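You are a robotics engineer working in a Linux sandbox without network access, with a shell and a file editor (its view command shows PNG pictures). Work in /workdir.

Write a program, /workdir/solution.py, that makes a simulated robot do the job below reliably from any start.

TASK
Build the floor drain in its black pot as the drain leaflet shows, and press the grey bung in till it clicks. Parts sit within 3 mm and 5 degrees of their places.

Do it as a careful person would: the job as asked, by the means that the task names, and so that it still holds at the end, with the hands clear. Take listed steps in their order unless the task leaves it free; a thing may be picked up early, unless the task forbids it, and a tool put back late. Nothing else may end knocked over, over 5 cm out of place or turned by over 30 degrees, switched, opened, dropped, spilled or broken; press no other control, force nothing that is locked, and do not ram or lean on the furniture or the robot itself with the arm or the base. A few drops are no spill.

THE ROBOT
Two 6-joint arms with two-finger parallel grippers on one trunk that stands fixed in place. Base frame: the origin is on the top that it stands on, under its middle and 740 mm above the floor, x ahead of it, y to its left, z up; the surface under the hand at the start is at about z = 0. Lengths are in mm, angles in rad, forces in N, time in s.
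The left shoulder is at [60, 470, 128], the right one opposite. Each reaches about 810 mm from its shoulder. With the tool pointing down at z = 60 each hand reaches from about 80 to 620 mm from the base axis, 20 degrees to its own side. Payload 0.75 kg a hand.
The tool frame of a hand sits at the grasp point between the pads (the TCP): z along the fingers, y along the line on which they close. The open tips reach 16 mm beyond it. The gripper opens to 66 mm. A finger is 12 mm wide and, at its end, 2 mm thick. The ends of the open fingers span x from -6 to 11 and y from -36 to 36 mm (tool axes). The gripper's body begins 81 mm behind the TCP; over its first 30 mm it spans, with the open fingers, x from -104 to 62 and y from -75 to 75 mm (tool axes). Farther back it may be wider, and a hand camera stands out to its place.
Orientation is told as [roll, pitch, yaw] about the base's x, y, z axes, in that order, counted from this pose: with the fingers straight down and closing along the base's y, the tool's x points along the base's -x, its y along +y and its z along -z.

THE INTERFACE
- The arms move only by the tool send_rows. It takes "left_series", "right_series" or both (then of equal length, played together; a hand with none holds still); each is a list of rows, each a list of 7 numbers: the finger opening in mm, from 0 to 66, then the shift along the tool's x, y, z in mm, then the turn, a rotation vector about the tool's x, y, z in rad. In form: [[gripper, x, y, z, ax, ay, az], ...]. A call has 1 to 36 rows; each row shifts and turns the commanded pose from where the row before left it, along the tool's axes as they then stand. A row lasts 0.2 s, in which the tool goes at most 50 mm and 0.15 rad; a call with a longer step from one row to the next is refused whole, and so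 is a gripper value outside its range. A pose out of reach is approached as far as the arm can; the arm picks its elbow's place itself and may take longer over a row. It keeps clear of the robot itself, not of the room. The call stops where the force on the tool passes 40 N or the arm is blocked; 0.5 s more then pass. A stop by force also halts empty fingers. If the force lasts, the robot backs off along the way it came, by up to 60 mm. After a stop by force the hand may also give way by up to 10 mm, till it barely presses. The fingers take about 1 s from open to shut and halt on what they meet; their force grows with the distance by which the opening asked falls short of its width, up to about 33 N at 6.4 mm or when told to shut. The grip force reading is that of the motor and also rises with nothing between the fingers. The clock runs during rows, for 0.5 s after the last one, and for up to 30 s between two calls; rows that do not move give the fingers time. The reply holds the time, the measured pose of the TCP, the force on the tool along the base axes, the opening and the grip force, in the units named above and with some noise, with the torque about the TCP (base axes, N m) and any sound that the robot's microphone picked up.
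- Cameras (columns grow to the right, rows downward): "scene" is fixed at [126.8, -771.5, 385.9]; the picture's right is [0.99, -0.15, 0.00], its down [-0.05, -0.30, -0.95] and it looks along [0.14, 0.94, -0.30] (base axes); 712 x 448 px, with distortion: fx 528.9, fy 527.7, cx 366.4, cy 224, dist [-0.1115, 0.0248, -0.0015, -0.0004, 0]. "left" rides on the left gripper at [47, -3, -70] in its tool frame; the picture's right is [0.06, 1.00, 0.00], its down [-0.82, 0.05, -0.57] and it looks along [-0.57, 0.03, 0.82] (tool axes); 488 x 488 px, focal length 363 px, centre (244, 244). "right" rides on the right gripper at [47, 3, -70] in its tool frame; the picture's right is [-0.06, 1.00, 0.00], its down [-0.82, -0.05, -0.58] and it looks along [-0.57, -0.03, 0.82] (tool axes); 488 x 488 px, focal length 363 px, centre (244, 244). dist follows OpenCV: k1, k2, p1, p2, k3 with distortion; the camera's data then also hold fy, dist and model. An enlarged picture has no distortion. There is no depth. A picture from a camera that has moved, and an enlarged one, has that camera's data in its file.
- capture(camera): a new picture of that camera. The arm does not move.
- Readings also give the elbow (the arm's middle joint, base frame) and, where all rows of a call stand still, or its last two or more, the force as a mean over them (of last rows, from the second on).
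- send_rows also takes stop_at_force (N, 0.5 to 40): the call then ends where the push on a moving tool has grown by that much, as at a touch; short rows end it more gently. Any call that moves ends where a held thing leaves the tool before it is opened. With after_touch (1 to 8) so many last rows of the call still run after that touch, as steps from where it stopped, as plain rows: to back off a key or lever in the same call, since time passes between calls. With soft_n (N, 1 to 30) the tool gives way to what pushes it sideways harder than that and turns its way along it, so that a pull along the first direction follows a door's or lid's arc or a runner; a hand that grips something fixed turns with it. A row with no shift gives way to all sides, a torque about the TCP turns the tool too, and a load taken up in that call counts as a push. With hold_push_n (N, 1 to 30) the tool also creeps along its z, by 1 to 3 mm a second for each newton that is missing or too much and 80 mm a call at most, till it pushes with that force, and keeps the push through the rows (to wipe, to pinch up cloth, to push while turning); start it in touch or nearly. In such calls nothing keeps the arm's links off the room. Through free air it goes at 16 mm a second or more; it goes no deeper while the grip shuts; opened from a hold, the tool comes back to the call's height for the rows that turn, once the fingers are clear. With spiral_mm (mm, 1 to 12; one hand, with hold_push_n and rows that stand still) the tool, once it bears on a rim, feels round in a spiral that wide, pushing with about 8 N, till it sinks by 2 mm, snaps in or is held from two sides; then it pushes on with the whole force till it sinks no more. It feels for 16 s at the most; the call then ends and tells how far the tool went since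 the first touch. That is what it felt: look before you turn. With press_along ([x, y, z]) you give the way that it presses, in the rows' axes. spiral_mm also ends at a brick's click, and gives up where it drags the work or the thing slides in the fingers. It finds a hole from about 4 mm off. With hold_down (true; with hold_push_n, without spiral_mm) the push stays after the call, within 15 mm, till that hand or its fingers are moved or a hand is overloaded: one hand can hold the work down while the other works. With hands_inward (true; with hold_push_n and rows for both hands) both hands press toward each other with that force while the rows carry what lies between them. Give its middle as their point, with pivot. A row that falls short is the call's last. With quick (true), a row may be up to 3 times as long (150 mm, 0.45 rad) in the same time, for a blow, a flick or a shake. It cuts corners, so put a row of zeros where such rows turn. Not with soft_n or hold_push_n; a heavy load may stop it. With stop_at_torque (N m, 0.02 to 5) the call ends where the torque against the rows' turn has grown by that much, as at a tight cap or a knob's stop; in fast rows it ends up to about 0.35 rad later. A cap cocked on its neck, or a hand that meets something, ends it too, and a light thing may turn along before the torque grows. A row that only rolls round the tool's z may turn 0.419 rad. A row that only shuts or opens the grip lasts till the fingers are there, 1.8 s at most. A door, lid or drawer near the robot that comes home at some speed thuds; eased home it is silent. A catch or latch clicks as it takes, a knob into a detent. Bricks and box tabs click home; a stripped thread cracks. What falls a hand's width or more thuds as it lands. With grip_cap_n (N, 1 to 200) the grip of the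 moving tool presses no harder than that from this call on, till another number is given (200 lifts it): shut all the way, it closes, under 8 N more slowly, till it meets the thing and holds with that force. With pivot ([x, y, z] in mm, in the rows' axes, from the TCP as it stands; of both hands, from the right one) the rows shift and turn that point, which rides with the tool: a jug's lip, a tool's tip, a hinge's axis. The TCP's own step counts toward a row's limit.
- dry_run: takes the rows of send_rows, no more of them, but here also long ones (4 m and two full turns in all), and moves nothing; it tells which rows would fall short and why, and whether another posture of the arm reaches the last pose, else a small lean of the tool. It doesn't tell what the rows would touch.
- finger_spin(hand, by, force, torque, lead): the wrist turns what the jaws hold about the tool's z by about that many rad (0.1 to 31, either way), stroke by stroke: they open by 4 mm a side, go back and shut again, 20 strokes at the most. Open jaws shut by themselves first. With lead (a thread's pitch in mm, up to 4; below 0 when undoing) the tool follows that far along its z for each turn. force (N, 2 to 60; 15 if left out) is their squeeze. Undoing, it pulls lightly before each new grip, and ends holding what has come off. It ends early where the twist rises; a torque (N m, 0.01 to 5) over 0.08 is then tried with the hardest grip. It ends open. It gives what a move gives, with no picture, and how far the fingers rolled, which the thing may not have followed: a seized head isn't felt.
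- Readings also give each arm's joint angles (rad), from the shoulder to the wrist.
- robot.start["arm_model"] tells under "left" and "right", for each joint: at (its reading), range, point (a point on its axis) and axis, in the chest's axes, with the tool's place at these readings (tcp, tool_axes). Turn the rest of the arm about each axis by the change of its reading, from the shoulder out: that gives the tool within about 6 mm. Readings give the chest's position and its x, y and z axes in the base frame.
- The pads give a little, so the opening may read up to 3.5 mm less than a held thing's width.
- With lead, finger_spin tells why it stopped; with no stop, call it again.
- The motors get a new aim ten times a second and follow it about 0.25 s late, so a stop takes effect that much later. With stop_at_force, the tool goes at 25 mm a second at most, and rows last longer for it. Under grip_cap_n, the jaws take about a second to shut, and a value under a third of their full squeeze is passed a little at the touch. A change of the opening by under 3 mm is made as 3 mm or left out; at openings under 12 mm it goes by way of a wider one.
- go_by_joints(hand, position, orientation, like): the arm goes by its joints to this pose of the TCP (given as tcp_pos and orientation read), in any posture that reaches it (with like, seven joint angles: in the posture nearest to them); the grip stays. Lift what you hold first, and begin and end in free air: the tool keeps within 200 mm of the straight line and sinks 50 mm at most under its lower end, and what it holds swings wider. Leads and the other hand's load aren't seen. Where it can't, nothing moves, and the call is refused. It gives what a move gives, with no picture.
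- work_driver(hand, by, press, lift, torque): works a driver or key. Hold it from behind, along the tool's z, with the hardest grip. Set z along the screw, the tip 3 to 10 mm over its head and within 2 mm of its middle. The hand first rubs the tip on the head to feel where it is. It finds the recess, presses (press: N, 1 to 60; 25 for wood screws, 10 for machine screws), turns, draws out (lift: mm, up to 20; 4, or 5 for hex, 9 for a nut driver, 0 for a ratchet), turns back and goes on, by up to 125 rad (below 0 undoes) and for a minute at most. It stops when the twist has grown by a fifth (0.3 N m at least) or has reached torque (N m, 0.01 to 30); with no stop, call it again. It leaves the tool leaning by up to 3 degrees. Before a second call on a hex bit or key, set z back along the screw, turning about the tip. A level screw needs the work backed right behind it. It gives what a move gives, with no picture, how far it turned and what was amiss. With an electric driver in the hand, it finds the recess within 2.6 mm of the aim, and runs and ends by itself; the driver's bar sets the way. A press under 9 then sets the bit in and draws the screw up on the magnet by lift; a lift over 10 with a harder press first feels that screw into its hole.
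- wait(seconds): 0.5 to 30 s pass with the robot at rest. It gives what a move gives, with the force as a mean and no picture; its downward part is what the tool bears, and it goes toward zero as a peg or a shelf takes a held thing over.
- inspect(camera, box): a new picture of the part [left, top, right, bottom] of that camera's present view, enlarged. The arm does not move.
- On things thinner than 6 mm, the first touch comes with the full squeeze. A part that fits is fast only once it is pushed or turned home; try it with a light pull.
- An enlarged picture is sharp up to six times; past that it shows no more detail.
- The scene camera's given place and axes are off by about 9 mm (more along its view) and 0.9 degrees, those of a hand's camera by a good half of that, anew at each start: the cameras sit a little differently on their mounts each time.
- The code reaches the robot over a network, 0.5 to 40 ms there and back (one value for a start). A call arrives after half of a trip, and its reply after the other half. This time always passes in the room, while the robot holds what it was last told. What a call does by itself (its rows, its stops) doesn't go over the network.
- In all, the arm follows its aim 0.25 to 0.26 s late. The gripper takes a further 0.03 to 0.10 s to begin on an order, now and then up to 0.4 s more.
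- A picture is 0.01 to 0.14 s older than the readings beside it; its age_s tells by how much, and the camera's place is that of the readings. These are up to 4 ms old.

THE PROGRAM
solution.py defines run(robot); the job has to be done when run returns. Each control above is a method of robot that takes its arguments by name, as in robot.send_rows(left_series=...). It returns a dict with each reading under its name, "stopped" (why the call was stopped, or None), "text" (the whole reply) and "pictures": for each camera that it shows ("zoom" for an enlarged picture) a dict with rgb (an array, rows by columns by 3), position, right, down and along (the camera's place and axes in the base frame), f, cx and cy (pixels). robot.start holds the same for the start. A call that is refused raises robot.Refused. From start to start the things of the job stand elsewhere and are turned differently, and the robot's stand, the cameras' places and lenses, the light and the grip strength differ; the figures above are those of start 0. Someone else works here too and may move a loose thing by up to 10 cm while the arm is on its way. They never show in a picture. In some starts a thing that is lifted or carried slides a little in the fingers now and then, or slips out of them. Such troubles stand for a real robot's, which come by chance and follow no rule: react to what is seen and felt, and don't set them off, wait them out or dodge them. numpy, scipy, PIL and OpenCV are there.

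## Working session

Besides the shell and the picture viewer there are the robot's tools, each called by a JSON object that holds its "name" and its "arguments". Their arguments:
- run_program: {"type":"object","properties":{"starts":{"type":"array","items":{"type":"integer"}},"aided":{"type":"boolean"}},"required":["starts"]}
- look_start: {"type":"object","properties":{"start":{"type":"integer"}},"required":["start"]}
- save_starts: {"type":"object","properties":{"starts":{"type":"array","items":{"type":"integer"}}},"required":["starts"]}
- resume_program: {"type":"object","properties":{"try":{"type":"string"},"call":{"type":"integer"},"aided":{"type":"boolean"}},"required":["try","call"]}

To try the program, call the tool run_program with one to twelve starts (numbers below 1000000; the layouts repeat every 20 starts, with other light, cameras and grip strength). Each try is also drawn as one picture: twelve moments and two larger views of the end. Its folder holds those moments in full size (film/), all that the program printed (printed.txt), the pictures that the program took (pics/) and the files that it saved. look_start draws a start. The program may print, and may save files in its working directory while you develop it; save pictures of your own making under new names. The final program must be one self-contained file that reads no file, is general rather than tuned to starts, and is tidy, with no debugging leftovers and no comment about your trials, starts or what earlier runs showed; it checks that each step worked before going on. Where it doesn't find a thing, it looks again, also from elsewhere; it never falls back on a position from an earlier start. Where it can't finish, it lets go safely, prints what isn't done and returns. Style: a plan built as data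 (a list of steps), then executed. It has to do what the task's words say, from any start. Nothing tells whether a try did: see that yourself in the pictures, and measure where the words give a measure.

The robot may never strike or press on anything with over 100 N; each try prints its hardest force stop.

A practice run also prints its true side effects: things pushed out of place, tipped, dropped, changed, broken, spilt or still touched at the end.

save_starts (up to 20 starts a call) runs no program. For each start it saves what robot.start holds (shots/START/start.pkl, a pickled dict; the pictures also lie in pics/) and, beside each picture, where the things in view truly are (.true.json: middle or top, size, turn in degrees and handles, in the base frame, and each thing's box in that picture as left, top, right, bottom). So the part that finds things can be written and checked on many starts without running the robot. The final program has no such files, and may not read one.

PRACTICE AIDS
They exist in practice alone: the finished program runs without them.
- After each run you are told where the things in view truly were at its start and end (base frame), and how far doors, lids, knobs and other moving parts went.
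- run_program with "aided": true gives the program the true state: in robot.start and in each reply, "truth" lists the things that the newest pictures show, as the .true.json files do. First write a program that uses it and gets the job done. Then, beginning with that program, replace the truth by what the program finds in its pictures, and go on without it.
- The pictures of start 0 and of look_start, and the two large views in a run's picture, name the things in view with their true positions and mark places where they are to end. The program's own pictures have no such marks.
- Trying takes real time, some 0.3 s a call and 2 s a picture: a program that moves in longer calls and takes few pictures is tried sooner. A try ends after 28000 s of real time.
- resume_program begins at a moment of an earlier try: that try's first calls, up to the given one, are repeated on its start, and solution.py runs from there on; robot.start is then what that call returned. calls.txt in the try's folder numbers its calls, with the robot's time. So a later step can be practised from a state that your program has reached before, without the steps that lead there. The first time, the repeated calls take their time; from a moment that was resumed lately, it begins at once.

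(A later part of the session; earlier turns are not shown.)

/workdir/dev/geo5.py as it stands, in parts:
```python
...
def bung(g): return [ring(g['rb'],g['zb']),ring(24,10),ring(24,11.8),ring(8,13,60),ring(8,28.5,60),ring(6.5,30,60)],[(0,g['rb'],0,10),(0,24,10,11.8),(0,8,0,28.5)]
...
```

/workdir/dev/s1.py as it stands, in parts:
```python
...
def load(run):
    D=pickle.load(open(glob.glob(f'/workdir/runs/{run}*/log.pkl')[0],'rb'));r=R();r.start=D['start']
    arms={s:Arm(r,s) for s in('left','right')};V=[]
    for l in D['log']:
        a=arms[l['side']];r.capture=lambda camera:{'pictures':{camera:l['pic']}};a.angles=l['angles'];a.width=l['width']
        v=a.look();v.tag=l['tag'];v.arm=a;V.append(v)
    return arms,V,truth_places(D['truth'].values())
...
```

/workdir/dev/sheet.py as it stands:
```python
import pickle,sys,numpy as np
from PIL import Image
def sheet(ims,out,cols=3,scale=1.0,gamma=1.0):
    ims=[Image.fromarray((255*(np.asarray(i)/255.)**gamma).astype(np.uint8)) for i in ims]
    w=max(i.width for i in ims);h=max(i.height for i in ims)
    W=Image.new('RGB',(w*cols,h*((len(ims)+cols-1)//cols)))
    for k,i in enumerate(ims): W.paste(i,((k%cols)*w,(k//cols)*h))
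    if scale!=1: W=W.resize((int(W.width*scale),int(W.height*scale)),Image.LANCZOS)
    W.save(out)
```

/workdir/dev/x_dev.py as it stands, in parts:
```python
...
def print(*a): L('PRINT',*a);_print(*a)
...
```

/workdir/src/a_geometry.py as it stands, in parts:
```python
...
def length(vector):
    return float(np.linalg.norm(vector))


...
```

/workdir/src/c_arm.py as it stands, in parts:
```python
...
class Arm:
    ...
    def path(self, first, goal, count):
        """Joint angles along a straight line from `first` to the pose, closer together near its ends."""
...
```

```bash
cd /workdir && cat src/e_job.py
```

```text
# ---------------------------------------------------------------- the job

class Job:
    def __init__(self, robot):
        self.arms = [Arm(robot, side) for side in ("left", "right")]
        self.places = {}  # each part's pose, as last seen
        self.built = ["pot"]
        self.sightings = []  # (arm, joint angles, the pot's pose in the camera's frame)
        self.outlet_votes = np.zeros(360)  # how well each heading of the pot's outlet fits the sightings
        self.active = None  # the arm at work
        self.held = None  # the pose of the part in its hand
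        self.taken_from = None
        self.clicked = False

    # ------------------------------------------------ getting about

    def use(self, arm):
        """Parks the other arm, so that this one has the room."""
        if self.active not in (None, arm):
            self.park(self.active)
        self.active = arm

    def park(self, arm):
        spot = np.array(PARKING) * (1, np.sign(arm.shoulder[1]), 1)
        self.travel(arm, pose(spot, hand_axes(arm.azimuth(spot))))

    def ceiling(self):
        return max([BOARD + 60] + [p[2, 3] + SHAPES[name].height for name, p in self.places.items()])

    def route(self, arm, goal, hanging=0.0):
        """Up, across and down, so that the fingertips and what is `hanging` below them clear all parts."""
        floor = self.ceiling() + hanging + 16
        return [shifted(p, UP * max(0, floor - apply(p, TIPS)[2])) for p in (arm.hand, goal)] + [goal]

    def travel(self, arm, goal, hanging=0.0, pace=28.0):
        up, across, down = self.route(arm, goal, hanging)
        if up[2, 3] > arm.hand[2, 3] + 3:
            arm.move(up, 0.6 * pace)
        arm.anchor()
        arm.move(across, pace)
        if across[2, 3] > down[2, 3] + 1:
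            arm.move(down, pace)

    def gets_to(self, arm, goal):
        """Is the way to the pose open to the arm, with a little to spare toward the trunk?"""
        if arm.solve(goal)[1] <= 0:
            return False
        self.use(arm)
        return arm.can_follow(self.route(arm, goal) + [shifted(goal, -12 * unit(goal[:3, 3] * (1, 1, 0)))])

    def view_of(self, arm, point, distance, slant, azimuth, up=0.0, swings=(0,)):
        """Looks at the point from as near to that slant and azimuth as the arm gets, or returns None."""
        for swing in swings:
            for extra in (0, 0.12, 0.24, 0.36, 0.48):
                goal = arm.gaze(point, distance, slant + extra, azimuth + swing, up)
                if self.gets_to(arm, goal):
                    self.travel(arm, goal)
                    return arm.look()
        return None

    # ------------------------------------------------ finding things

    def track(self, view, name, guess, reach, slack, cover=(), **options):
        """Like View.track, with poses in the base frame and `cover` as (name, pose) pairs."""
        back = inverse(view.camera)
        fit = view.track(SHAPES[name], back @ guess, reach, slack,
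                         [(SHAPES[other], back @ place) for other, place in cover], **options)
        fit.place = view.camera @ fit.place
        return fit

    def others(self, name, names=None):
        return [(other, place) for other, place in self.places.items()
                if other != name and (names is None or other in names)]

    def believable(self, view, name, fit, score=0.54, share=0.55):
        """Do the edges and the colour agree, and is this share of the part in sight?"""
        shape, seen = SHAPES[name], inverse(view.camera) @ fit.place
        spots, low, high = COLOURS[name]
        colour = view.colour(apply(seen, ring(*spots)[0]))
        enough = fit.count > share * len(shape.edges_from(inverse(seen)[:3, 3])[0])
        return fit.score > score and enough and np.all((low < colour) & (colour < high))

    def search(self, view, name, heights=(BOARD,)):
        """Looks for the part all over the picture."""
        shape, back = SHAPES[name], inverse(view.camera)
        turns = np.arange(0, shape.period, 0.1) if shape.period == np.pi / 2 else [0.0]
        grid = np.arange(-28, 29, 4.0)
        shifts = np.stack(np.meshgrid(grid, grid, np.array(heights)), -1).reshape(-1, 3)
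        found = []
        for x in range(10, 600, 60):
            for y in range(-450, 480, 60):
                middle = apply(back, np.array([x, y, BOARD + shape.height / 2]))
                if middle[2] < 100 or length(middle) > 620 or np.abs(middle[:2] / middle[2]).max() > 0.72:
                    continue
                for angle in turns:
                    scores = view.sweep(shape, back @ pose((x, y, 0)) @ spin(angle), shifts @ back[:3, :3].T,
                                        2.4 * view.focal / middle[2], most=120)
                    found.append((scores.max(), pose(shifts[scores.argmax()] + (x, y, 0)) @ spin(angle)))
        if not found:
            return None
        scores, spots = np.array([f[0] for f in found]), np.array([f[1][:3, 3] for f in found])
        for index in peaks_of(scores, spots, 25, 7):
            guess = found[index][1]
            if any(length((guess - place)[:2, 3]) < 0.6 * (shape.radius + SHAPES[other].radius)
                   for other, place in self.others(name, self.built + BIG)):
                continue
            fit = self.track(view, name, guess, 12, (10, 0.12), tilted=TILTS.get(name, 0))
            if self.believable(view, name, fit, score=0.5) and -25 < fit.place[2, 3] < 45:
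                return fit.place
        return None

    def lookouts(self, arms, count=None):
        for arm in arms:
            for x, y in LOOKOUTS[:count]:
                point = np.array([x, y * np.sign(arm.shoulder[1]), BOARD])
                view = self.view_of(arm, point, 360, 0.35, arm.azimuth(point))
                if view:
                    yield view

    def survey(self, arms, names, count=None):
        """Goes from lookout to lookout till all these parts are found."""
        for view in self.lookouts(arms, count):
            for name in names:
                place = None if name in self.places else self.search(view, name)
                if place is not None:
                    self.confirm(name, place)
            if all(name in self.places for name in names):
                break

    def confirm(self, name, place):
        """A closer look from elsewhere tells a part from its picture on the leaflet."""
        middle = apply(place, UP * SHAPES[name].height / 2)
        view = self.view_of(self.active, middle, 260, 0.4, self.active.azimuth(middle), 0.1, (0.4, -0.4))
        if view:
            fit = self.track(view, name, place, 14, (10, 0.12), self.others(name), tilted=TILTS.get(name, 0) / 2)
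            if self.believable(view, name, fit):
                self.places[name] = fit.place

    # ------------------------------------------------ calibration

    def calibrate(self, arm):
        for view in self.lookouts([arm]):
            pot = self.search(view, "pot", BOARD + np.arange(-24, 25, 12))
            if pot is not None:
                break
        else:
            raise Trouble("the pot was not found")
        self.places.setdefault("pot", pot)
        self.add_sighting(arm, view, pot)
        missed = []
        for distance, slant, swing in STATIONS:
            middle = self.places["pot"][:3, 3] + 30 * UP
            view = self.view_of(arm, middle, distance, slant, arm.azimuth(middle) + swing)
            if view and not self.sight_pot(arm, view, 0.62):
                missed.append(view)
        for view in missed:
            self.sight_pot(arm, view, 0.54)
        if sum(sighting[0] is arm for sighting in self.sightings) < 4:
            raise Trouble("the pot was seen too badly to calibrate the arm")

    def sight_pot(self, arm, view, score):
        view.camera = arm.camera_at(view.angles)
        fit = self.track(view, "pot", self.places["pot"], 16, (15, 0.08))
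        if fit.score > score:
            self.add_sighting(arm, view, fit.place)
        return fit.score > score

    def add_sighting(self, arm, view, pot):
        """Solves anew for both arms' errors and the pot's pose, so that all sightings agree."""
        seen = inverse(view.camera) @ pot
        headings = np.arange(len(self.outlet_votes)) * 2 * np.pi / len(self.outlet_votes)
        self.outlet_votes += [view.sweep(POT_OUTLET, seen @ spin(a - heading(pot)), np.zeros((1, 3)), 1.75)[0]
                              for a in headings]
        self.sightings.append((arm, view.angles, seen))
        spread = np.r_[np.tile([0.03, 0.015, 0.015, 0.05, 0.05, 0.05, 3.5, 3.5, 7, 0.008, 0.008, 0.008], 2), 50, 50, 2]
        first = np.r_[self.arms[0].errors, self.arms[1].errors, 0, 0, 0]
        origin = np.r_[self.places["pot"][:2, 3], BOARD]

        def misses(values):
            out = [values / spread]
            for seer, angles, place in self.sightings:
                seen = seer.camera_at(angles, values[:24].reshape(2, 12)[self.arms.index(seer)]) @ place
                out += [(apply(seen, 40 * UP) - 40 * UP - origin - values[24:]) / 0.5, seen[:2, 2] / 0.004]
            return np.concatenate(out)

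        values = least_squares(misses, first, loss="soft_l1", f_scale=2, x_scale=spread, max_nfev=20).x
        self.arms[0].errors, self.arms[1].errors = values[:12], values[12:24]
        self.places["pot"] = pose(origin + values[24:]) @ spin(headings[self.outlet_votes.argmax()])

    def prepare(self):
        for arm in self.arms:
            self.park(arm)
        for arm in reversed(self.arms):
            self.calibrate(arm)
        with suppress(Trouble):  # what is not found now is looked for again when its turn comes
            self.survey(self.arms, BIG + [step.part for step in PLAN if step.part not in BIG], 4)

    # ------------------------------------------------ choosing how to hold a part

    def grip(self, step, side, lean):
        """The hand's pose in the part's frame."""
        axes = hand_axes(0, lean)
        return pose(np.array([0, side * step.wall, step.tips + 5 * np.sin(lean)]) - axes @ TIPS, axes)

    def turnings(self, name):
        """The turns about its axis that make no difference to the part."""
        return [spin(angle) for angle in np.arange(0, 2 * np.pi - 0.01, SHAPES[name].period or np.pi / 9)]

    def clearance(self, hand, opening, name):
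        """How near the hand comes to other things, sideways, when it comes down there."""
        fingers = [(FINGER[3] + share * (corner - FINGER[3]) + (0, opening / 2, 0)) * (1, side, 1)
                   for corner in FINGER[4:] for share in (0, 0.3, 0.6, 1) for side in (-1, 1)]
        ours = apply(hand, np.vstack([fingers, BODY]))
        theirs = np.vstack([TRUNK] + [apply(place, SHAPES[other].points[::2]) for other, place in self.others(name)])
        apart = np.linalg.norm(ours[:, None, :2] - theirs[None, :, :2], axis=2)
        return apart[ours[:, None, 2] < theirs[None, :, 2] + 5].min(initial=99)

    def posture_cost(self, step, arm, hand):
        """Grows with the wrist's roll and near the joints' limits, there and at the height of the carry."""
        above = shifted(hand, UP * (self.ceiling() + 18 + step.tips - apply(hand, TIPS)[2]))
        (angles, room), (_, room_above) = arm.solve(hand), arm.solve(above)
        return 0.3 * angles[5] ** 2 + 4 * max(0, 0.3 - room_above) if min(room, room_above) > 0 else np.inf

    def best_seat(self, step, arm, grip):
        """Of the ways to turn the part in its seat, the easiest for the arm: (cost, pose)."""
        seats = [self.seat(step) @ turning for turning in self.turnings(step.part)]
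        costs = [self.posture_cost(step, arm, seat @ grip) for seat in seats]
        return min(costs), seats[int(np.argmin(costs))]

    def options(self, step, arm, grip):
        """The ways to take the part with this arm and grip: (cost, arm, the hand's pose in the part's frame)."""
        seat_cost = self.best_seat(step, arm, grip)[0]
        for turning in self.turnings(step.part) if seat_cost < np.inf else []:
            hand = levelled(self.places[step.part]) @ turning @ grip
            cost = self.posture_cost(step, arm, hand)
            if cost < np.inf:
                room = self.clearance(hand, step.width + step.play, step.part)
                yield seat_cost + cost + max(0, 15 - room) / 3, arm, turning @ grip

    def choose(self, step):
        """The arm and the grip that serve best both to take the part and to fit it."""
        for lean in (0.0, 0.15, 0.3, 0.45):
            options = [option for arm in self.arms for side in ((-1, 1) if step.wall else (0,))
                       for option in self.options(step, arm, self.grip(step, side, lean))]
            for _, arm, grip in sorted(options, key=lambda option: option[0]):
                hand = levelled(self.places[step.part]) @ grip
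                if self.gets_to(arm, shifted(hand, -35 * hand[:3, 2])) and self.gets_to(arm, hand):
                    return arm, grip
        del self.places[step.part]
        raise Trouble("it is out of reach")

    def seat(self, step):
        return shifted(upright(self.places[step.base]), UP * step.seat)

    # ------------------------------------------------ taking a part

    def find_again(self, step, around):
        """Looks for a part that has been moved or has fallen: near that point, in its seat, then everywhere."""
        point = np.r_[around[:2], BOARD + 20]
        for swing in (0, 0.6, -0.6):
            view = self.view_of(self.active, point, 300, 0.35, self.active.azimuth(point) + swing)
            place = self.search(view, step.part) if view else None
            if place is not None:
                self.confirm(step.part, place)
            if step.part in self.places:
                return
        view, fit = self.look_at_seat(step, shifted(self.seat(step), UP * step.entry / 2), 16, 0.25)
        if self.believable(view, step.part, fit, share=0.2):
            self.places[step.part] = fit.place
            return
        self.survey(self.arms, [step.part])
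        if step.part not in self.places:
            raise Trouble("it is nowhere to be seen")

    def pick(self, step, arm, grip):
        """Takes the part, after one look from the side and one from just above it."""
        name, shape, place = step.part, SHAPES[step.part], self.places[step.part]
        azimuth = heading((place @ grip)[:3, :3] @ DOWN)
        view = self.view_of(arm, apply(place, UP * shape.height / 2), 210, 0.4, azimuth, 0.2, SWINGS)
        fit = view and self.track(view, name, place, 16, (10, 0.1), self.others(name), tilted=TILTS.get(name, 0) / 2)
        if not view or not self.believable(view, name, fit, share=0.2):
            del self.places[name]
            raise Trouble("it is no longer where it was seen")
        self.places[name] = place = fit.place
        hand, above = levelled(place) @ grip, place[:3, 2] * (shape.height - step.tips + 6)
        self.travel(arm, shifted(hand, above + 16 * place[:3, 2]))
        del self.places[name]
        fit = self.track(arm.look(), name, place, 5, (1.5, 0.02), self.others(name))
        if fit.score < 0.4:
            raise Trouble("it is no longer where it was seen")
        hand = shifted(hand, apply(fit.place, UP * step.tips) - apply(place, UP * step.tips))
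        arm.set_fingers(step.width + step.play)
        arm.settle(shifted(hand, above), TIPS, 1.0, 2.5)
        arm.move(hand, 4, stop_at_force=14)
        arm.settle(hand, TIPS, 1.4, 1.2)
        arm.set_fingers(0, step.squeeze)
        self.check_grip(step, arm)
        self.taken_from = hand @ inverse(grip)
        self.held = inverse(arm.hand) @ self.taken_from
        arm.move(shifted(arm.hand, UP * 45), 8)

    def check_grip(self, step, arm):
        if not step.fills(arm.width):
            raise Trouble("it is not in the fingers")

    def look_in_hand(self, step, arm):
        """Follows the part as it slides in the fingers. One that is held by its wall is mostly out of sight."""
        self.check_grip(step, arm)
        view = arm.look()
        hand = view.camera @ arm.fingers
        fit = self.track(view, step.part, hand @ self.held, 6, (2.5, 0.01) if step.wall else (3, 0.06))
        if fit.score < 0.5:
            rival = self.track(view, step.part, hand @ self.held, 12, (6, 0.15), tilted=0.25)
            fit = rival if rival.score > max(fit.score + 0.2, 0.55) else fit
        if fit.score > 0.33:
            self.held = inverse(hand) @ fit.place
        return view

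    # ------------------------------------------------ fitting it

    def place(self, step, arm):
        self.look_in_hand(step, arm)
        seat = self.best_seat(step, arm, inverse(self.held))[1]
        self.travel(arm, shifted(seat, UP * (step.entry + 14)) @ inverse(self.held), step.tips, 18)
        view, before = self.look_in_hand(step, arm), self.seat(step)
        self.look_again(view, step.base, [(step.part, view.camera @ arm.fingers @ self.held)])
        seat = self.seat(step) @ inverse(before) @ seat
        arm.sounds = ""
        self.insert(step, arm, seat)
        if step.snaps:
            self.press(arm)
        arm.push(8)  # takes the sideways strain off the hand, so that it doesn't jump when it lets go
        self.release(step, arm, seat)

    def look_again(self, view, name, cover=()):
        """Follows the small shifts of a part that has been fitted, if enough of it is in sight."""
        old, top = self.places[name], UP * SHAPES[name].height
        fit = self.track(view, name, old, 4, (1.5, 0.002), self.others(name, self.built) + list(cover))
        shift = apply(fit.place, top) - apply(old, top)
        if fit.score > 0.5 and fit.count > 150 and abs(shift[2]) < 2:
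            self.places[name] = upright(fit.place if name == "frame" else old)
            self.places[name][:3, 3] = old[:3, 3] + shift

    def has_entered(self, step, place, seat):
        """Is all of the part's foot below the rim of its opening?"""
        highest = place[2, 3] + SHAPES[step.part].radius * np.sin(tilt(place))
        return highest - seat[2, 3] < max(step.entry - 1.5, 2.2)

    def insert(self, step, arm, seat):
        """Tries the opening at the seat and then beside it, toward where the part has dipped in."""
        aside = np.zeros(3)
        for angle in 2.4 * np.arange(5):
            place = self.try_opening(step, arm, shifted(seat, aside))
            if self.has_entered(step, place, seat):
                break
            dip = SHAPES[step.part].radius * place[:3, 2] * (1, 1, 0)
            if step.wall or length(dip) < 0.6:
                aside = 1.8 * np.array([np.cos(angle), np.sin(angle), 0])
            else:
                aside = (place - seat)[:3, 3] * (1, 1, 0) + 1.3 * unit(dip)
        else:
            raise Trouble("it does not go in")
        rest = place[2, 3] - seat[2, 3] - step.release
        if rest > 2 and not step.snaps:
            arm.move(shifted(upright(place), -UP * (rest + 1)) @ inverse(self.held), 3, learn=False)

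    def try_opening(self, step, arm, seat):
        """Rests the part lightly on its opening and rubs it round in small circles. Returns its pose."""
        hover = shifted(seat, UP * (step.entry + 3)) @ inverse(self.held)
        if (arm.hand @ self.held)[2, 3] < seat[2, 3] + step.entry + 5:
            arm.move(shifted(arm.hand, UP * 14), 5, learn=False)
        arm.move(hover, 4)
        arm.settle(hover, self.held[:3, 3])
        arm.sink((arm.hand @ self.held)[2, 3] - seat[2, 3] - step.entry + 5)
        for radius in (1.5, 2.2, 3.0, None):
            self.look_in_hand(step, arm)
            place = arm.hand @ self.held
            if radius is None or self.has_entered(step, place, seat):
                return place
            arm.rub(self.held[:3, 3], 0.7 * (seat - place)[:2, 3], radius)

    def press(self, arm):
        """Presses harder and harder, till it clicks."""
        with suppress(Trouble):
            for force in range(14, 56, 5):
                if "snap" in arm.sounds or arm.reply[arm.side + "_wrist_force"][2] > 33:
                    break
                arm.push(force)
        self.clicked = "snap" in arm.sounds

    def release(self, step, arm, place=None):
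        """Opens the fingers a little, and all the way once they are above everything."""
        self.held = None
        arm.set_fingers(step.width + step.play)
        if place is not None:
            self.places[step.part] = place
        arm.move(shifted(arm.hand, UP * max(10, self.ceiling() + 20 - apply(arm.hand, TIPS)[2])), 8, learn=False)
        arm.set_fingers(OPEN)

    def look_at_seat(self, step, guess, reach, tilted=0.0):
        middle = apply(guess, UP * SHAPES[step.part].height / 2)
        for arm in [self.active] + self.arms:
            view = self.view_of(arm, middle, 180, 0.45, arm.azimuth(middle), 0.15, SWINGS)
            if view:
                return view, self.track(view, step.part, guess, reach, (6, 0.06 + tilted / 2),
                                        self.others(step.part, self.built), tilted=tilted)
        raise Trouble("the camera can't get to its seat")

    def check(self, step):
        """Looks at the part in its seat, and raises Trouble unless it is home."""
        view, fit = self.look_at_seat(step, self.places[step.part], 8)
        if fit.score < 0.5:
            del self.places[step.part]
            raise Trouble("it is not to be seen in its seat")
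        self.places[step.part] = fit.place
        if step.part in ("tube", "basket"):
            self.look_again(view, "frame", [(step.part, fit.place)])
        if not self.is_home(step):
            raise Trouble("it is not home")

    def is_home(self, step):
        shape, place, seat = SHAPES[step.part], self.places[step.part], self.seat(step)
        miss = (place - seat)[:3, 3]
        level = 2 * shape.radius * np.sin(tilt(place)) < np.clip(0.55 * step.entry, 1.8, 3)
        square = not shape.period or abs(wrap(heading(place) - heading(seat), shape.period)) < 0.05
        low = -4.5 < miss[2] < 2.4 or step.snaps and self.clicked
        return level and square and low and length(miss[:2]) < 3.5

    def let_go(self, step):
        """After a mishap: sets down what is still held where it was taken from, and gets the hand clear."""
        arm, place = self.active, None
        if arm.opening == OPEN:
            return
        arm.send([], rest=4)
        if self.held is not None and step.fills(arm.width):
            place, hand = self.taken_from, self.taken_from @ inverse(self.held)
            self.travel(arm, shifted(hand, 12 * UP), step.tips, 18)
            arm.settle(shifted(hand, 6 * UP), TIPS, 1.0, 2.5)
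            arm.move(hand, 3, learn=False)
        self.release(step, arm, place)

    def fit(self, step):
        """Brings the part home, starting anew from wherever a mishap leaves it."""
        around = self.places.get(step.part, self.places["pot"])[:3, 3]
        for _ in range(ATTEMPTS):
            try:
                self.let_go(step)
                if step.part not in self.places:
                    self.find_again(step, around)
                around = self.places[step.part][:3, 3]
                if not self.is_home(step):
                    arm, grip = self.choose(step)
                    self.pick(step, arm, grip)
                    self.place(step, arm)
                    around = self.places[step.part][:3, 3]
                self.check(step)
                self.built.append(step.part)
                return
            except Trouble as trouble:
                print(f"The {step.part}: {trouble}.")
                if self.held is not None:
                    around = (self.active.hand @ self.held)[:3, 3]
        self.let_go(step)
        raise Trouble(f"the {step.part} could not be fitted")


def run(robot):
    job = Job(robot)
    try:
        job.prepare()
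        for step in PLAN:
            job.fit(step)
    except Trouble as trouble:
        print(f"Giving up: {trouble}.")
    try:
        job.use(None)
    except Trouble as trouble:
        print(f"The arm could not be parked: {trouble}.")
    missing = [step.part for step in PLAN if step.part not in job.built]
    print("Not fitted: " + ", ".join(missing) if missing else "The drain is built and its bung has clicked in.")
```

```bash
cd /workdir && cat dev/x_dev.py; cat dev/lg.sh; cat dev/stats.py; grep -h "confirm bung\|pick bung" runs/019_start{14,28}/dev.txt | cut -c1-220
```

```text
# ---- development only
import pickle,time,traceback,sys,os
np.set_printoptions(linewidth=200,suppress=True,precision=1)
RESUME=None
_LOG=open('dev.txt','w');_N=[0];_T={};_CLOCK=[0];_SHOTS=[];_T0=time.time()
_NAMES={'drain pot':'pot','trap cup':'cup','rubber collar':'collar','square frame':'frame','dip tube':'tube','hair basket':'basket','steel grate':'grate','hose bung':'bung'}
D6=np.array([1,1,1,57.3,57.3,57.3])
def L(*a): _print('[%d %.0fs]'%(_N[0],_CLOCK[0]),*a,file=_LOG,flush=True)
_print=print
def print(*a): L('PRINT',*a);_print(*a)
def _truth(n):
    t=_T.get(n);return '' if t is None else 'T%s f%s y%s t%s'%([int(c) for c in t['centre']],t['foot_top_z'][0],t['yaw'],t['tilt'])
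_track=Job.track
def track(self,view,name,guess,reach,slack,cover=(),**o):
    f=_track(self,view,name,guess,reach,slack,cover,**o)
    who=sys._getframe(1).f_code.co_name
    if who not in('search','sight_pot'):
        L('  see',who,name,'%.2f n%d'%(f.score,f.count),'at',f.place[:3,3],'tilt %.1f yaw %.1f'%(57.3*tilt(f.place),57.3*wrap(heading(f.place),np.pi/2)),'moved',gap(guess,f.place)*D6,_truth(name))
        _SHOTS.append(dict(n=_N[0],who=who,name=name,pic=view.pic,free=np.packbits(view.free),camera=view.camera,guess=guess,reach=reach,slack=slack,cover=cover,o=o,place=f.place,score=f.score,truth=_T.get(name)))
    elif who=='sight_pot': L('  pot %.2f'%f.score)
    elif f.score>0.5: L('  cand',name,'%.2f n%d'%(f.score,f.count),f.place[:3,3],self.believable(view,name,f,0.5),view.colour(apply(inverse(view.camera)@f.place,ring(*COLOURS[name][0])[0]))*[1,10,10],_truth(name))
    return f
Job.track=track
_vi=View.__init__
def vi(self,p): _vi(self,p);self.pic=p
View.__init__=vi
_settle=Arm.settle
def settle(self,goal,point,*a,**k):
    n=_N[0];r=_settle(self,goal,point,*a,**k);h=self.hand
    L('  settle',_N[0]-n,gap(shifted(h,h[:3,:3]@point),shifted(goal,goal[:3,:3]@point))*D6);return r
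Arm.settle=settle
_move=Arm.move
def move(self,goal,*a,**k):
    r=_move(self,goal,*a,**k);e=gap(goal,self.hand)*D6
    if k or length(e[:3])>6: L('  move',self.side,goal[:3,3],e,'F',self.reply[self.side+'_wrist_force'])
    return r
Arm.move=move
def _logged(name):
    f=getattr(Arm,name)
    def g(self,*a,**k):
        h=self.hand
        try: return f(self,*a,**k)
        finally: L('  '+name,np.round(a[-1],1) if name!='set_fingers' else a,'w',self.width,'moved',gap(h,self.hand)*D6,'F',self.reply[self.side+'_wrist_force'])
    setattr(Arm,name,g)
for _n in('set_fingers','sink','rub','push'): _logged(_n)
_he=Job.has_entered
def he(self,step,place,seat):
    r=_he(self,step,place,seat)
    if sys._getframe(1).f_code.co_name!='insert': L('  entered',r,'entry',step.entry,gap(seat,place)*D6)
    return r
Job.has_entered=he
_send=Arm.send;_LEADS=[]
def send(self,aims,*a,**k):
    q=self.angles;r=_send(self,aims,*a,**k);m,b=self.dead_band(self.angles);who=sys._getframe(1).f_code.co_name
    if who=='ramp': who=sys._getframe(2).f_code.co_name
    _SHOTS.append(dict(n=_N[0],who='lead',name=who,side=self.side,q=self.angles,dq=self.angles-q,last=(aims[-1]-aims[-2]) if len(aims)>1 else None,lead=self.aim-self.angles,middle=m,band=b,bias=self.bias.copy(),anchored=self.anchored,width=self.width if self.opening==0 else 0,F=self.reply[self.side+'_wrist_force']))
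    return r
Arm.send=send
_cf=Arm.can_follow
def cf(self,goals):
    r=_cf(self,goals)
    if not r: L('  blocked',self.side,goals[-1][:3,3])
    return r
Arm.can_follow=cf
_ch=Job.choose
def ch(self,step):
    r=_ch(self,step);L('STEP',step.part,r[0].side,'lean %.2f'%(np.pi-tilt(r[1])));return r
Job.choose=ch
_fit=Job.fit
def fit_(self,step):
    if step.part in self.built: return
    st=dict(start={k:v for k,v in _START[0].items() if k!='truth'},n=_N[0],places=self.places,built=self.built,active=self.arms.index(self.active),
      extra={k:v for k,v in self.__dict__.items() if k not in('arms','places','built','active','sightings')},
      arms=[{k:v for k,v in a.__dict__.items() if k not in('robot','chain')} for a in self.arms])
    pickle.dump(st,open('ck_%s.pkl'%step.part,'wb'));L('CHECKPOINT',step.part,'real %.0f'%(time.time()-_T0))
    try: _fit(self,step)
    finally: pickle.dump(_SHOTS,open('shots.pkl','wb'))
Job.fit=fit_
_prep=Job.prepare
def prep(self):
    if not RESUME: return _prep(self)
    st=_CK[0];self.places,self.built,self.active=st['places'],st['built'],self.arms[st['active']];self.__dict__.update(st['extra']);_N[0]=st['n']
    for a,d in zip(self.arms,st['arms']): a.__dict__.update(d)
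Job.prepare=prep
_ih=Job.is_home
def ih(self,step):
    r=_ih(self,step);m=(self.places[step.part]-self.seat(step))[:3,3]
    if length(m[:2])<30: L('  HOME',step.part,r,m,'tilt %.1f yaw %.1f'%(57.3*tilt(self.places[step.part]),57.3*wrap(heading(self.places[step.part])-heading(self.seat(step)),np.pi/2)))
    return r
Job.is_home=ih
_run=run;_START=[None];_CK=[None]
def run(robot):
    if RESUME: _CK[0]=pickle.load(open('/workdir/runs/%s/ck_%s.pkl'%RESUME,'rb'));robot.start=_CK[0]['start']
    _START[0]=robot.start
    for name in('send_rows','capture','go_by_joints','wait','inspect','dry_run'):
        def wrapped(_f=getattr(robot,name),_name=name,**k):
            r=_f(**k);_N[0]+=1;_CLOCK[0]=r.get('clock',_CLOCK[0])
            for t in r.get('truth') or []:
                if t['name'] in _NAMES: _T[_NAMES[t['name']]]=t
            if _name not in('capture','dry_run'):
                extra=[l for l in r['text'].split('\n') if not l.startswith(('left_','right_','chest','clock')) and 'joints allow' not in l]
                keys={k:v for k,v in r.items() if not k.startswith(('left_','right_','chest','clock','text','truth','pictures','stopped')) and 'joints allow' not in k}
                if extra or keys: L('  text',' | '.join(extra)[:330],keys or '')
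            return r
        setattr(robot,name,wrapped)
    try: _run(robot)
    except Exception: L(traceback.format_exc());_print(traceback.format_exc()[-300:])
    L('real %.0f s'%(time.time()-_T0));pickle.dump(_SHOTS,open('shots.pkl','wb'))
#!/bin/sh
# lg.sh RUN FROM [lines] [extra filter]
awk "/CHECKPOINT $2/{f=1} f" /workdir/runs/$1/dev.txt | grep -v " n0 at\|${4:-zzzz}" | sed -E 's/ +/ /g; s/\[ /[/g; s/ \]/]/g; s/-0\. /0 /g; s/\. / /g; s/\.\]/]/g; s/^\[([0-9]+) [0-9]+s\]/\1/; s/look_in_hand/hand/; s/set_fingers/fing/' | cut -c1-160 | head -${3:-40}
import sys,glob,re,collections,numpy as np
np.set_printoptions(linewidth=200,suppress=True,precision=2)
S=collections.defaultdict(list);H=collections.defaultdict(list);RB=collections.defaultdict(list);P=[]
for d in sorted(sum([glob.glob('/workdir/runs/'+a) for a in sys.argv[1:]],[])):
    part=None;pot=[]
    for l in open(d+'/dev.txt'):
        m=re.search(r'see (\w+) (\w+) ([\d.]+) n(\d+)',l)
        if m and int(m[4]): S[m[1],m[2]].append(float(m[3]))
        m=re.search(r' pot ([\d.]+)$',l)
        if m: pot.append(float(m[1]))
        m=re.search(r'STEP (\w+)',l)
        if m: part=m[1];RB[part].append(0)
        if '  rub ' in l: RB[part][-1]+=1
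        m=re.search(r'HOME (\w+) True \[(.*)\] tilt (\S+) yaw (\S+)',l)
        if m: H[m[1]].append([*map(float,m[2].split()),float(m[3]),float(m[4])])
    P.append((min(pot),np.median(pot),sum(p>0.62 for p in pot)))
print('pot',np.array(P).T)
for w in('confirm','pick','look_in_hand','look_at_seat'):
    print(w,' '.join('%s %.2f/%.2f'%(k[1],min(v),np.median(v)) for k,v in S.items() if k[0]==w))
for k,v in H.items():
    a=np.array(v);print('%-7s'%k,'xy max %.1f'%np.linalg.norm(a[:,:2],axis=1).max(),'z %.1f..%.1f'%(a[:,2].min(),a[:,2].max()),'tilt %.1f'%a[:,3].max(),'yaw %.1f'%np.abs(a[:,4]).max() if k in('frame','grate') else '','rubs',np.bincount(RB[k]))
[99 169s]   see confirm bung 0.64 n291 at [ 400.5 -300.8    4.2] tilt 0.2 yaw -0.0 moved [-5.6 -1.7  3.1 -0.1  0.3  0. ] T[393, -299, 25] f10.0 y-147.0 t0
[315 468s]   see pick bung 0.59 n289 at [ 398.8 -302.3    9.6] tilt 0.7 yaw -0.0 moved [-1.7 -1.5  5.3 -0.3  0.6 -0. ] T[393, -299, 25] f10.0 y-147.0 t0
[319 472s]   see pick bung 0.06 n286 at [ 398.3 -309.6    9.3] tilt 0.6 yaw -0.0 moved [-0.4 -7.3 -0.2  0.9 -0.1 -0. ] T[321, -267, 25] f10.0 y-139.0 t0
[326 480s]   see confirm bung 0.64 n290 at [ 329.2 -267.4    3. ] tilt 0.1 yaw 0.0 moved [ 1.6  0.2  1.6 -0.5  0.3 -0. ] T[321, -267, 25] f10.0 y-139.0 t0
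[332 485s]   see pick bung 0.57 n289 at [ 327.5 -269.1    9.4] tilt 0.2 yaw 0.0 moved [-1.6 -1.7  6.5 -0.1  0.3 -0. ] T[321, -267, 25] f10.0 y-139.0 t0
[336 489s]   see pick bung 0.59 n286 at [ 327.4 -269.2   10.6] tilt 0.4 yaw 0.0 moved [-0.2 -0.1  1.2 -0.3 -0.1  0. ] T[321, -267, 25] f10.0 y-139.0 t0
[71 129s]   see confirm bung 0.57 n295 at [ 284.8 -251.5   11.8] tilt 0.5 yaw -0.0 moved [-2.9 -1.2  1.   0.1  0.5 -0. ] T[288, -254, 25] f10.0 y-84.0 t0
[298 460s]   see pick bung 0.63 n290 at [ 289.3 -248.8    8.6] tilt 0.5 yaw -0.0 moved [ 4.5  2.7 -3.1  0.3 -0.9  0. ] T[288, -254, 25] f10.0 y-84.0 t0
[301 464s]   see pick bung 0.37 n284 at [ 288.7 -249.3   12.1] tilt 0.5 yaw -0.0 moved [-0.5 -0.5  3.4 -0.4  0.1 -0. ] T[288, -254, 25] f10.0 y-84.0 t0
[308 473s]   see confirm bung 0.63 n292 at [ 290.  -246.9    5.2] tilt 0.9 yaw 0.0 moved [-0.7  1.   2.6  0.1  0.1  0. ] T[288, -254, 25] f10.0 y-84.0 t0
[313 476s]   see pick bung 0.60 n289 at [ 288.8 -248.9    9.3] tilt 0.4 yaw 0.0 moved [-1.2 -1.9  4.1 -0.9  0.4  0. ] T[288, -254, 25] f10.0 y-84.0 t0
[316 480s]   see pick bung 0.45 n285 at [ 288.5 -249.2   12.9] tilt 0.3 yaw 0.0 moved [-0.3 -0.3  3.6  0.2 -0.2 -0. ] T[288, -254, 25] f10.0 y-84.0 t0
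```

```bash
cd /workdir && python dev/stats.py '019*' | cut -c1-200; ls runs/019_start28; cat runs/019_start28/printed.txt | head -20
```

```text
pot [[ 0.66  0.7   0.78  0.58  0.77  0.65]
 [ 0.75  0.78  0.81  0.65  0.8   0.77]
 [14.   14.   14.   11.   14.   14.  ]]
confirm grate 0.70/0.79 tube 0.75/0.78 cup 0.79/0.84 collar 0.77/0.87 frame 0.69/0.77 basket 0.84/0.91 bung 0.48/0.63
pick cup 0.80/0.84 collar 0.75/0.81 frame 0.70/0.78 tube 0.70/0.80 basket 0.68/0.83 grate 0.66/0.76 bung 0.06/0.61
look_in_hand cup 0.67/0.75 collar 0.48/0.66 frame 0.72/0.77 tube 0.66/0.76 basket 0.71/0.82 grate 0.66/0.82 bung 0.37/0.59
look_at_seat cup 0.26/0.71 collar 0.69/0.80 frame 0.74/0.78 tube 0.68/0.78 basket 0.66/0.71 grate 0.67/0.74 bung 0.59/0.67
cup     xy max 1.1 z -0.3..0.2 tilt 0.3  rubs [6]
collar  xy max 1.8 z -1.6..-0.6 tilt 0.6  rubs [6]
frame   xy max 1.6 z -0.8..-0.5 tilt 0.4 yaw 0.5 rubs [4 3]
tube    xy max 1.9 z -0.7..0.8 tilt 0.5  rubs [5 1]
basket  xy max 1.5 z -1.8..-0.7 tilt 0.9  rubs [6]
grate   xy max 1.5 z 0.2..1.5 tilt 0.8 yaw 0.3 rubs [1 1 2 3]
bung    xy max 1.9 z -0.2..2.0 tilt 2.7  rubs [6 2]
calls.txt
ck_basket.pkl
ck_bung.pkl
ck_collar.pkl
ck_cup.pkl
ck_frame.pkl
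ck_grate.pkl
ck_tube.pkl
dev.txt
film
film.png
pics
printed.txt
shots.pkl
solution.py
The bung: it is no longer where it was seen.
The drain is built and its bung has clicked in.
```

```bash
cd /workdir/dev && cat crop.py show.py | head -70; ls
```

```text
"""crop.py name who RUN... -> crops (plain | overlay) around the part"""
from util import *
name,who=sys.argv[1:3];ims=[]
for r in sys.argv[3:]:
    r,_,k=r.partition(':')
    ss=[s for s in pickle.load(open('/workdir/runs/%s/shots.pkl'%r,'rb')) if s['name']==name and s['who']==who]
    for s in [ss[int(i)] for i in (k or '0').split(',')]:
        v=View(s['pic']);v.free=np.unpackbits(s['free'])[:v.free.size].reshape(v.free.shape);b=inverse(s['camera'])
        P,T=v.edges(SHAPES[name],b@s['place'],[(SHAPES[c],b@p) for c,p in s['cover']]);q=v.project(apply(b@s['place'],P))
        c=(q.min(0)+q.max(0))/2;h=(q.max(0)-q.min(0)).max()*.6;k=330/(2*h)
        M=np.array([[k,0,165-k*c[0]],[0,k,165-k*c[1]]]);im=cv2.warpAffine((255*(v.rgb/255.)**.8).astype(np.uint8),M,(330,330),flags=cv2.INTER_CUBIC);ov=im.copy()
        n=v.normals(apply(b@s['place'],P),T@(b@s['place'])[:3,:3].T);o,w=v.toned(SHAPES[name].gamma).nearest_edges(q,n,2);met=np.minimum(2*w,1)*np.exp(-(o/.9)**2)
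        for a,m in zip(q@M[:,:2].T+M[:,2],met): cv2.circle(ov,tuple(int(x) for x in a*16),20,(int(255*(1-m)),int(255*m),0),-1,cv2.LINE_AA,4)
        cv2.putText(ov,'%s %d %.2f'%(r[-7:],s['n'],s['score']),(5,15),0,.5,(255,255,0),1);ims+=[im,ov]
sheet(ims,'/workdir/v/a.jpg',cols=4)
"""show.py RUN n[:name] ... -> v/a.jpg with overlays"""
from util import *
S=pickle.load(open('/workdir/runs/%s/shots.pkl'%sys.argv[1],'rb'));ims=[]
for a in sys.argv[2:]:
    n,_,name=a.partition(':')
    ss=[s for s in S if s['n']==int(n) and (not name or s['name']==name)]
    v=View(ss[0]['pic']);v.free=np.unpackbits(ss[0]['free'])[:v.free.size].reshape(v.free.shape);b=inverse(ss[0]['camera'])
    im=cv2.resize((255*(v.rgb/255.)**.7*(0.6+0.4*v.free[...,None])).astype(np.uint8),None,fx=1.4,fy=1.4,interpolation=cv2.INTER_CUBIC)
    for k,s in enumerate(ss):
        P,_=v.edges(SHAPES[s['name']],b@s['place'],[(SHAPES[c],b@p) for c,p in s['cover']]);col=[(255,0,0),(0,255,255),(255,255,0),(255,0,255),(0,255,0),(0,80,255),(255,128,0),(255,255,255)][k%8]
        for q in v.project(apply(b@s['place'],P)): cv2.circle(im,tuple(int(a) for a in ((q+.5)*1.4-.5)*16),12,col,-1,cv2.LINE_AA,4)
        cv2.putText(im,'%d %s %s %.2f'%(s['n'],s['who'],s['name'],s['score']),(5,20+20*k),0,.6,col,2)
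    ims.append(im)
sheet(ims,'/workdir/v/a.jpg',cols=min(len(ims),2 if len(ims)==4 else 3))
base.py
cal1.py
cal2.py
crop.py
crop2.py
fing.py
g1.py
g2.py
g3.py
g4.py
g5.py
g6.py
geo1.py
geo2.py
geo3.py
geo4.py
geo5.py
geofit.py
lg.sh
mv1.py
mv2.py
reach.py
s1.py
s2.py
s3.py
s4.py
s5.py
sheet.py
show.py
stats.py
t_move.py
t_survey.py
util.py
x_dev.py
x_dry.py
x_exp1.py
x_exp2.py
```

```bash
cd /workdir/dev && python crop.py bung pick 019_start28:0,1,3 019_start30:1 019_start43:1 019_start17:1 && echo ok
```

```text
ok
```

View /workdir/v/a.jpg

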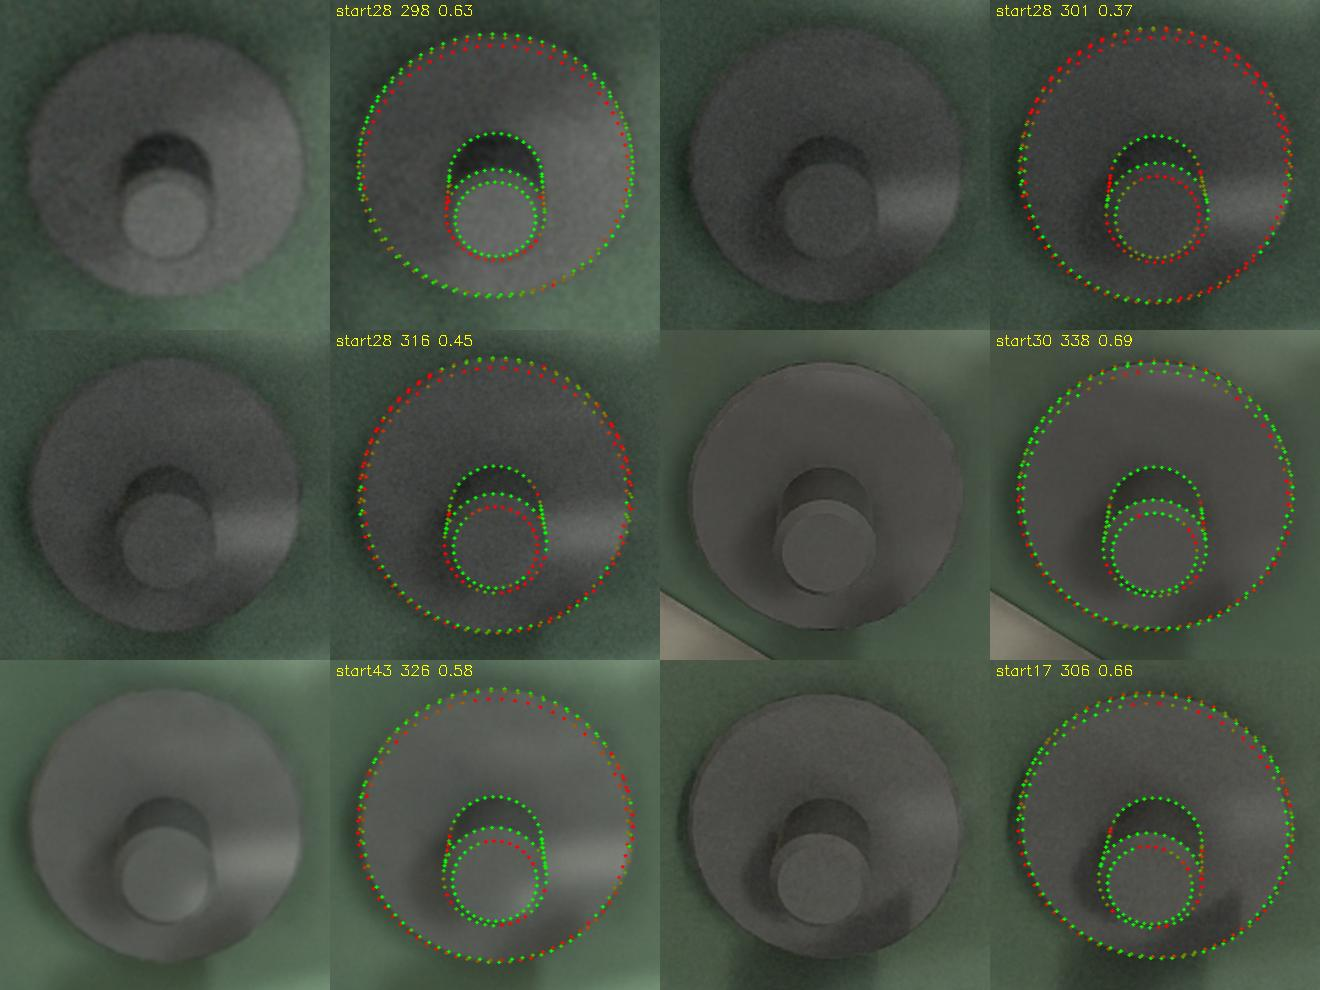

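```bash
cd /workdir/dev && cat util.py base.py | head -40; cat g6.py | head -40; ls ../runs | grep -c .
```

```text
import sys,pickle,glob,json,time,os
import numpy as np,cv2
np.set_printoptions(linewidth=200,suppress=True,precision=2)
sys.path.insert(0,'/workdir/dev')
from sheet import sheet
for _f in sorted(glob.glob('/workdir/src/[a-w]_*.py')): exec(compile(open(_f).read(),_f,'exec'))
def campose(p):
    u,_,v=np.linalg.svd(np.array([p['right'],p['down'],p['along']]).T);return pose(p['position'],u@v)
def toolpose(r,h): return pose(r[h+'_tcp_pos'],Rotation.from_euler('xyz',r[h+'_orientation']).as_matrix()@DOWN)
def overlay(v,items,scale=2,gamma=.6,cover=()):
    im=cv2.resize((255*(v.rgb/255.)**gamma*(0.6+0.4*v.free[...,None])).astype(np.uint8),None,fx=scale,fy=scale,interpolation=cv2.INTER_CUBIC)
    cols=[(255,0,0),(0,255,255),(255,255,0),(255,0,255),(0,255,0),(0,80,255),(255,128,0),(255,255,255)]
    for k,(sh,pl) in enumerate(items):
        P,_=v.edges(sh,pl,[o for j,o in enumerate(items) if j!=k]+list(cover))
        for q in v.project(apply(pl,P)): cv2.circle(im,tuple(int(a) for a in ((q+.5)*scale-.5)*16),14,cols[k%8],-1,cv2.LINE_AA,4)
    return im
NAMES={'drain pot':'pot','trap cup':'cup','rubber collar':'collar','square frame':'frame','dip tube':'tube','hair basket':'basket','steel grate':'grate','hose bung':'bung'}
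def truth_places(things):
    out={}
    for t in things:
        if t['name'] in NAMES:
            n=NAMES[t['name']];c=np.array(t['centre'],float);c[2]=t['foot_top_z'][0] if t['tilt']==0 else c[2]-SHAPES[n].height/2
            a=np.radians(t['yaw']+90)
            if n=='pot': c[:2]-=19*np.array([np.cos(a),np.sin(a)])
            out[n]=pose(c)@spin(a)
    return out
import numpy as np, pickle, cv2
from scipy.spatial.transform import Rotation as Rot
R0=np.diag([-1.,1.,-1.])
def rpyR(o): return Rot.from_euler('xyz',o).as_matrix()@R0
def Rrpy(R): return Rot.from_matrix(R@R0).as_euler('xyz')
class X:
    def __init__(s,robot):
        s.r=robot; s.last=robot.start; s.log=[]; s.g={h:robot.start[h+'_gripper_width'] for h in('left','right')}
        s.g={h:min(66,max(0,v)) for h,v in s.g.items()}
        s.cmd={h:s.pose(h) for h in('left','right')}
    def pose(s,h): return np.array(s.last[h+'_tcp_pos']),rpyR(s.last[h+'_orientation'])
    def rows(s,p0,R0_,p1,R1,g,step=25,rot=0.1):
        rv=Rot.from_matrix(R0_.T@R1).as_rotvec()
        n=int(max(1,np.ceil(np.linalg.norm(p1-p0)/step),np.ceil(np.linalg.norm(rv)/rot)))
from util import *
import re,collections
out,start=pickle.load(open('../runs/018_start30/dry.pkl','rb'))
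C=collections.Counter();R=[]
for ps,t in out:
    m=re.search(r'\(row (\d+): ([^;]*);',t);C[m[2] if m else t[:90]]+=1
    if m and 'body' in m[2] and int(m[1])>1: R.append(ps[int(m[1])-1])
print(C)
R=np.array(R);r=np.linalg.norm(R[:,:2,3],axis=1);up=R[:,2,2]<-.9999
for z in(30,60,130,200):
    k=up&(R[:,2,3]==z)
    if k.any():
        phi=np.arctan2(R[k,1,3],R[k,0,3]);loc=np.einsum('nji,nj->ni',R[k,:3,:3],-R[k,:3,3]*[1,1,0]);o=np.argsort(np.arctan2(loc[:,1],loc[:,0]))
        print(z,' '.join('(%d,%d|%d)'%(*loc[i,:2],57.3*phi[i]) for i in o))
pickle.dump(R,open('/tmp/R.pkl','wb'))
57
```

```bash
cd /workdir/dev && cat > h1.py <<'E'
from util import *
import collections
SH=[]
for d in sorted(glob.glob('../runs/01[679]_start*')):
    if not os.path.exists(d+'/shots.pkl'): continue
    for s in pickle.load(open(d+'/shots.pkl','rb')):
        if s['who']!='lead' and s['name']=='bung' and s['score']>0: s['run']=d[-11:];SH.append(s)
pickle.dump(SH,open('/tmp/bung.pkl','wb'))
print(len(SH),collections.Counter(s['who'] for s in SH))
for s in SH:
    if s['who']=='confirm':
        t=s['truth'];print(s['run'],s['n'],'%.2f'%s['score'],int(length(s['place'][:2,3]-t['centre'][:2])) if t else None,end=' | ')
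E
python h1.py
```

```text
177 Counter({'look_in_hand': 74, 'pick': 45, 'confirm': 37, 'look_at_seat': 21})
016_start11 66 0.72 3 | 016_start12 57 0.45 498 | 016_start12 66 0.72 3 | 016_start13 49 0.67 8 | /016_start3 62 0.44 461 | /016_start3 66 0.44 276 | /016_start3 70 0.75 8 | /016_start4 49 0.69 3 | /016_start5 62 0.67 7 | /016_start6 47 0.67 7 | /016_start9 51 0.38 304 | /016_start9 62 0.46 410 | /016_start9 70 0.67 9 | 017_start14 68 0.62 9 | 017_start15 66 0.69 4 | 017_start16 66 0.71 4 | 017_start17 47 0.60 262 | 017_start17 344 0.70 3 | 017_start18 47 0.68 1 | 017_start19 57 0.53 576 | 017_start27 57 0.25 374 | 017_start27 64 0.70 4 | 017_start30 57 0.60 375 | 017_start31 66 0.72 2 | 019_start14 99 0.64 7 | 019_start14 326 0.64 8 | 019_start17 80 0.51 301 | 019_start17 86 0.48 457 | 019_start17 96 0.69 6 | 019_start19 83 0.57 585 | 019_start19 96 0.75 4 | 019_start28 71 0.57 4 | 019_start28 308 0.63 7 | 019_start30 80 0.54 383 | 019_start30 96 0.68 12 | 019_start43 80 0.52 320 | 019_start43 99 0.64 7 | 
```

```bash
cd /workdir/dev && python crop.py bung confirm 017_start17:0 017_start30:0 019_start19:0 019_start30:0 019_start43:0 019_start17:0 && echo ok
```

```text
ok
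```

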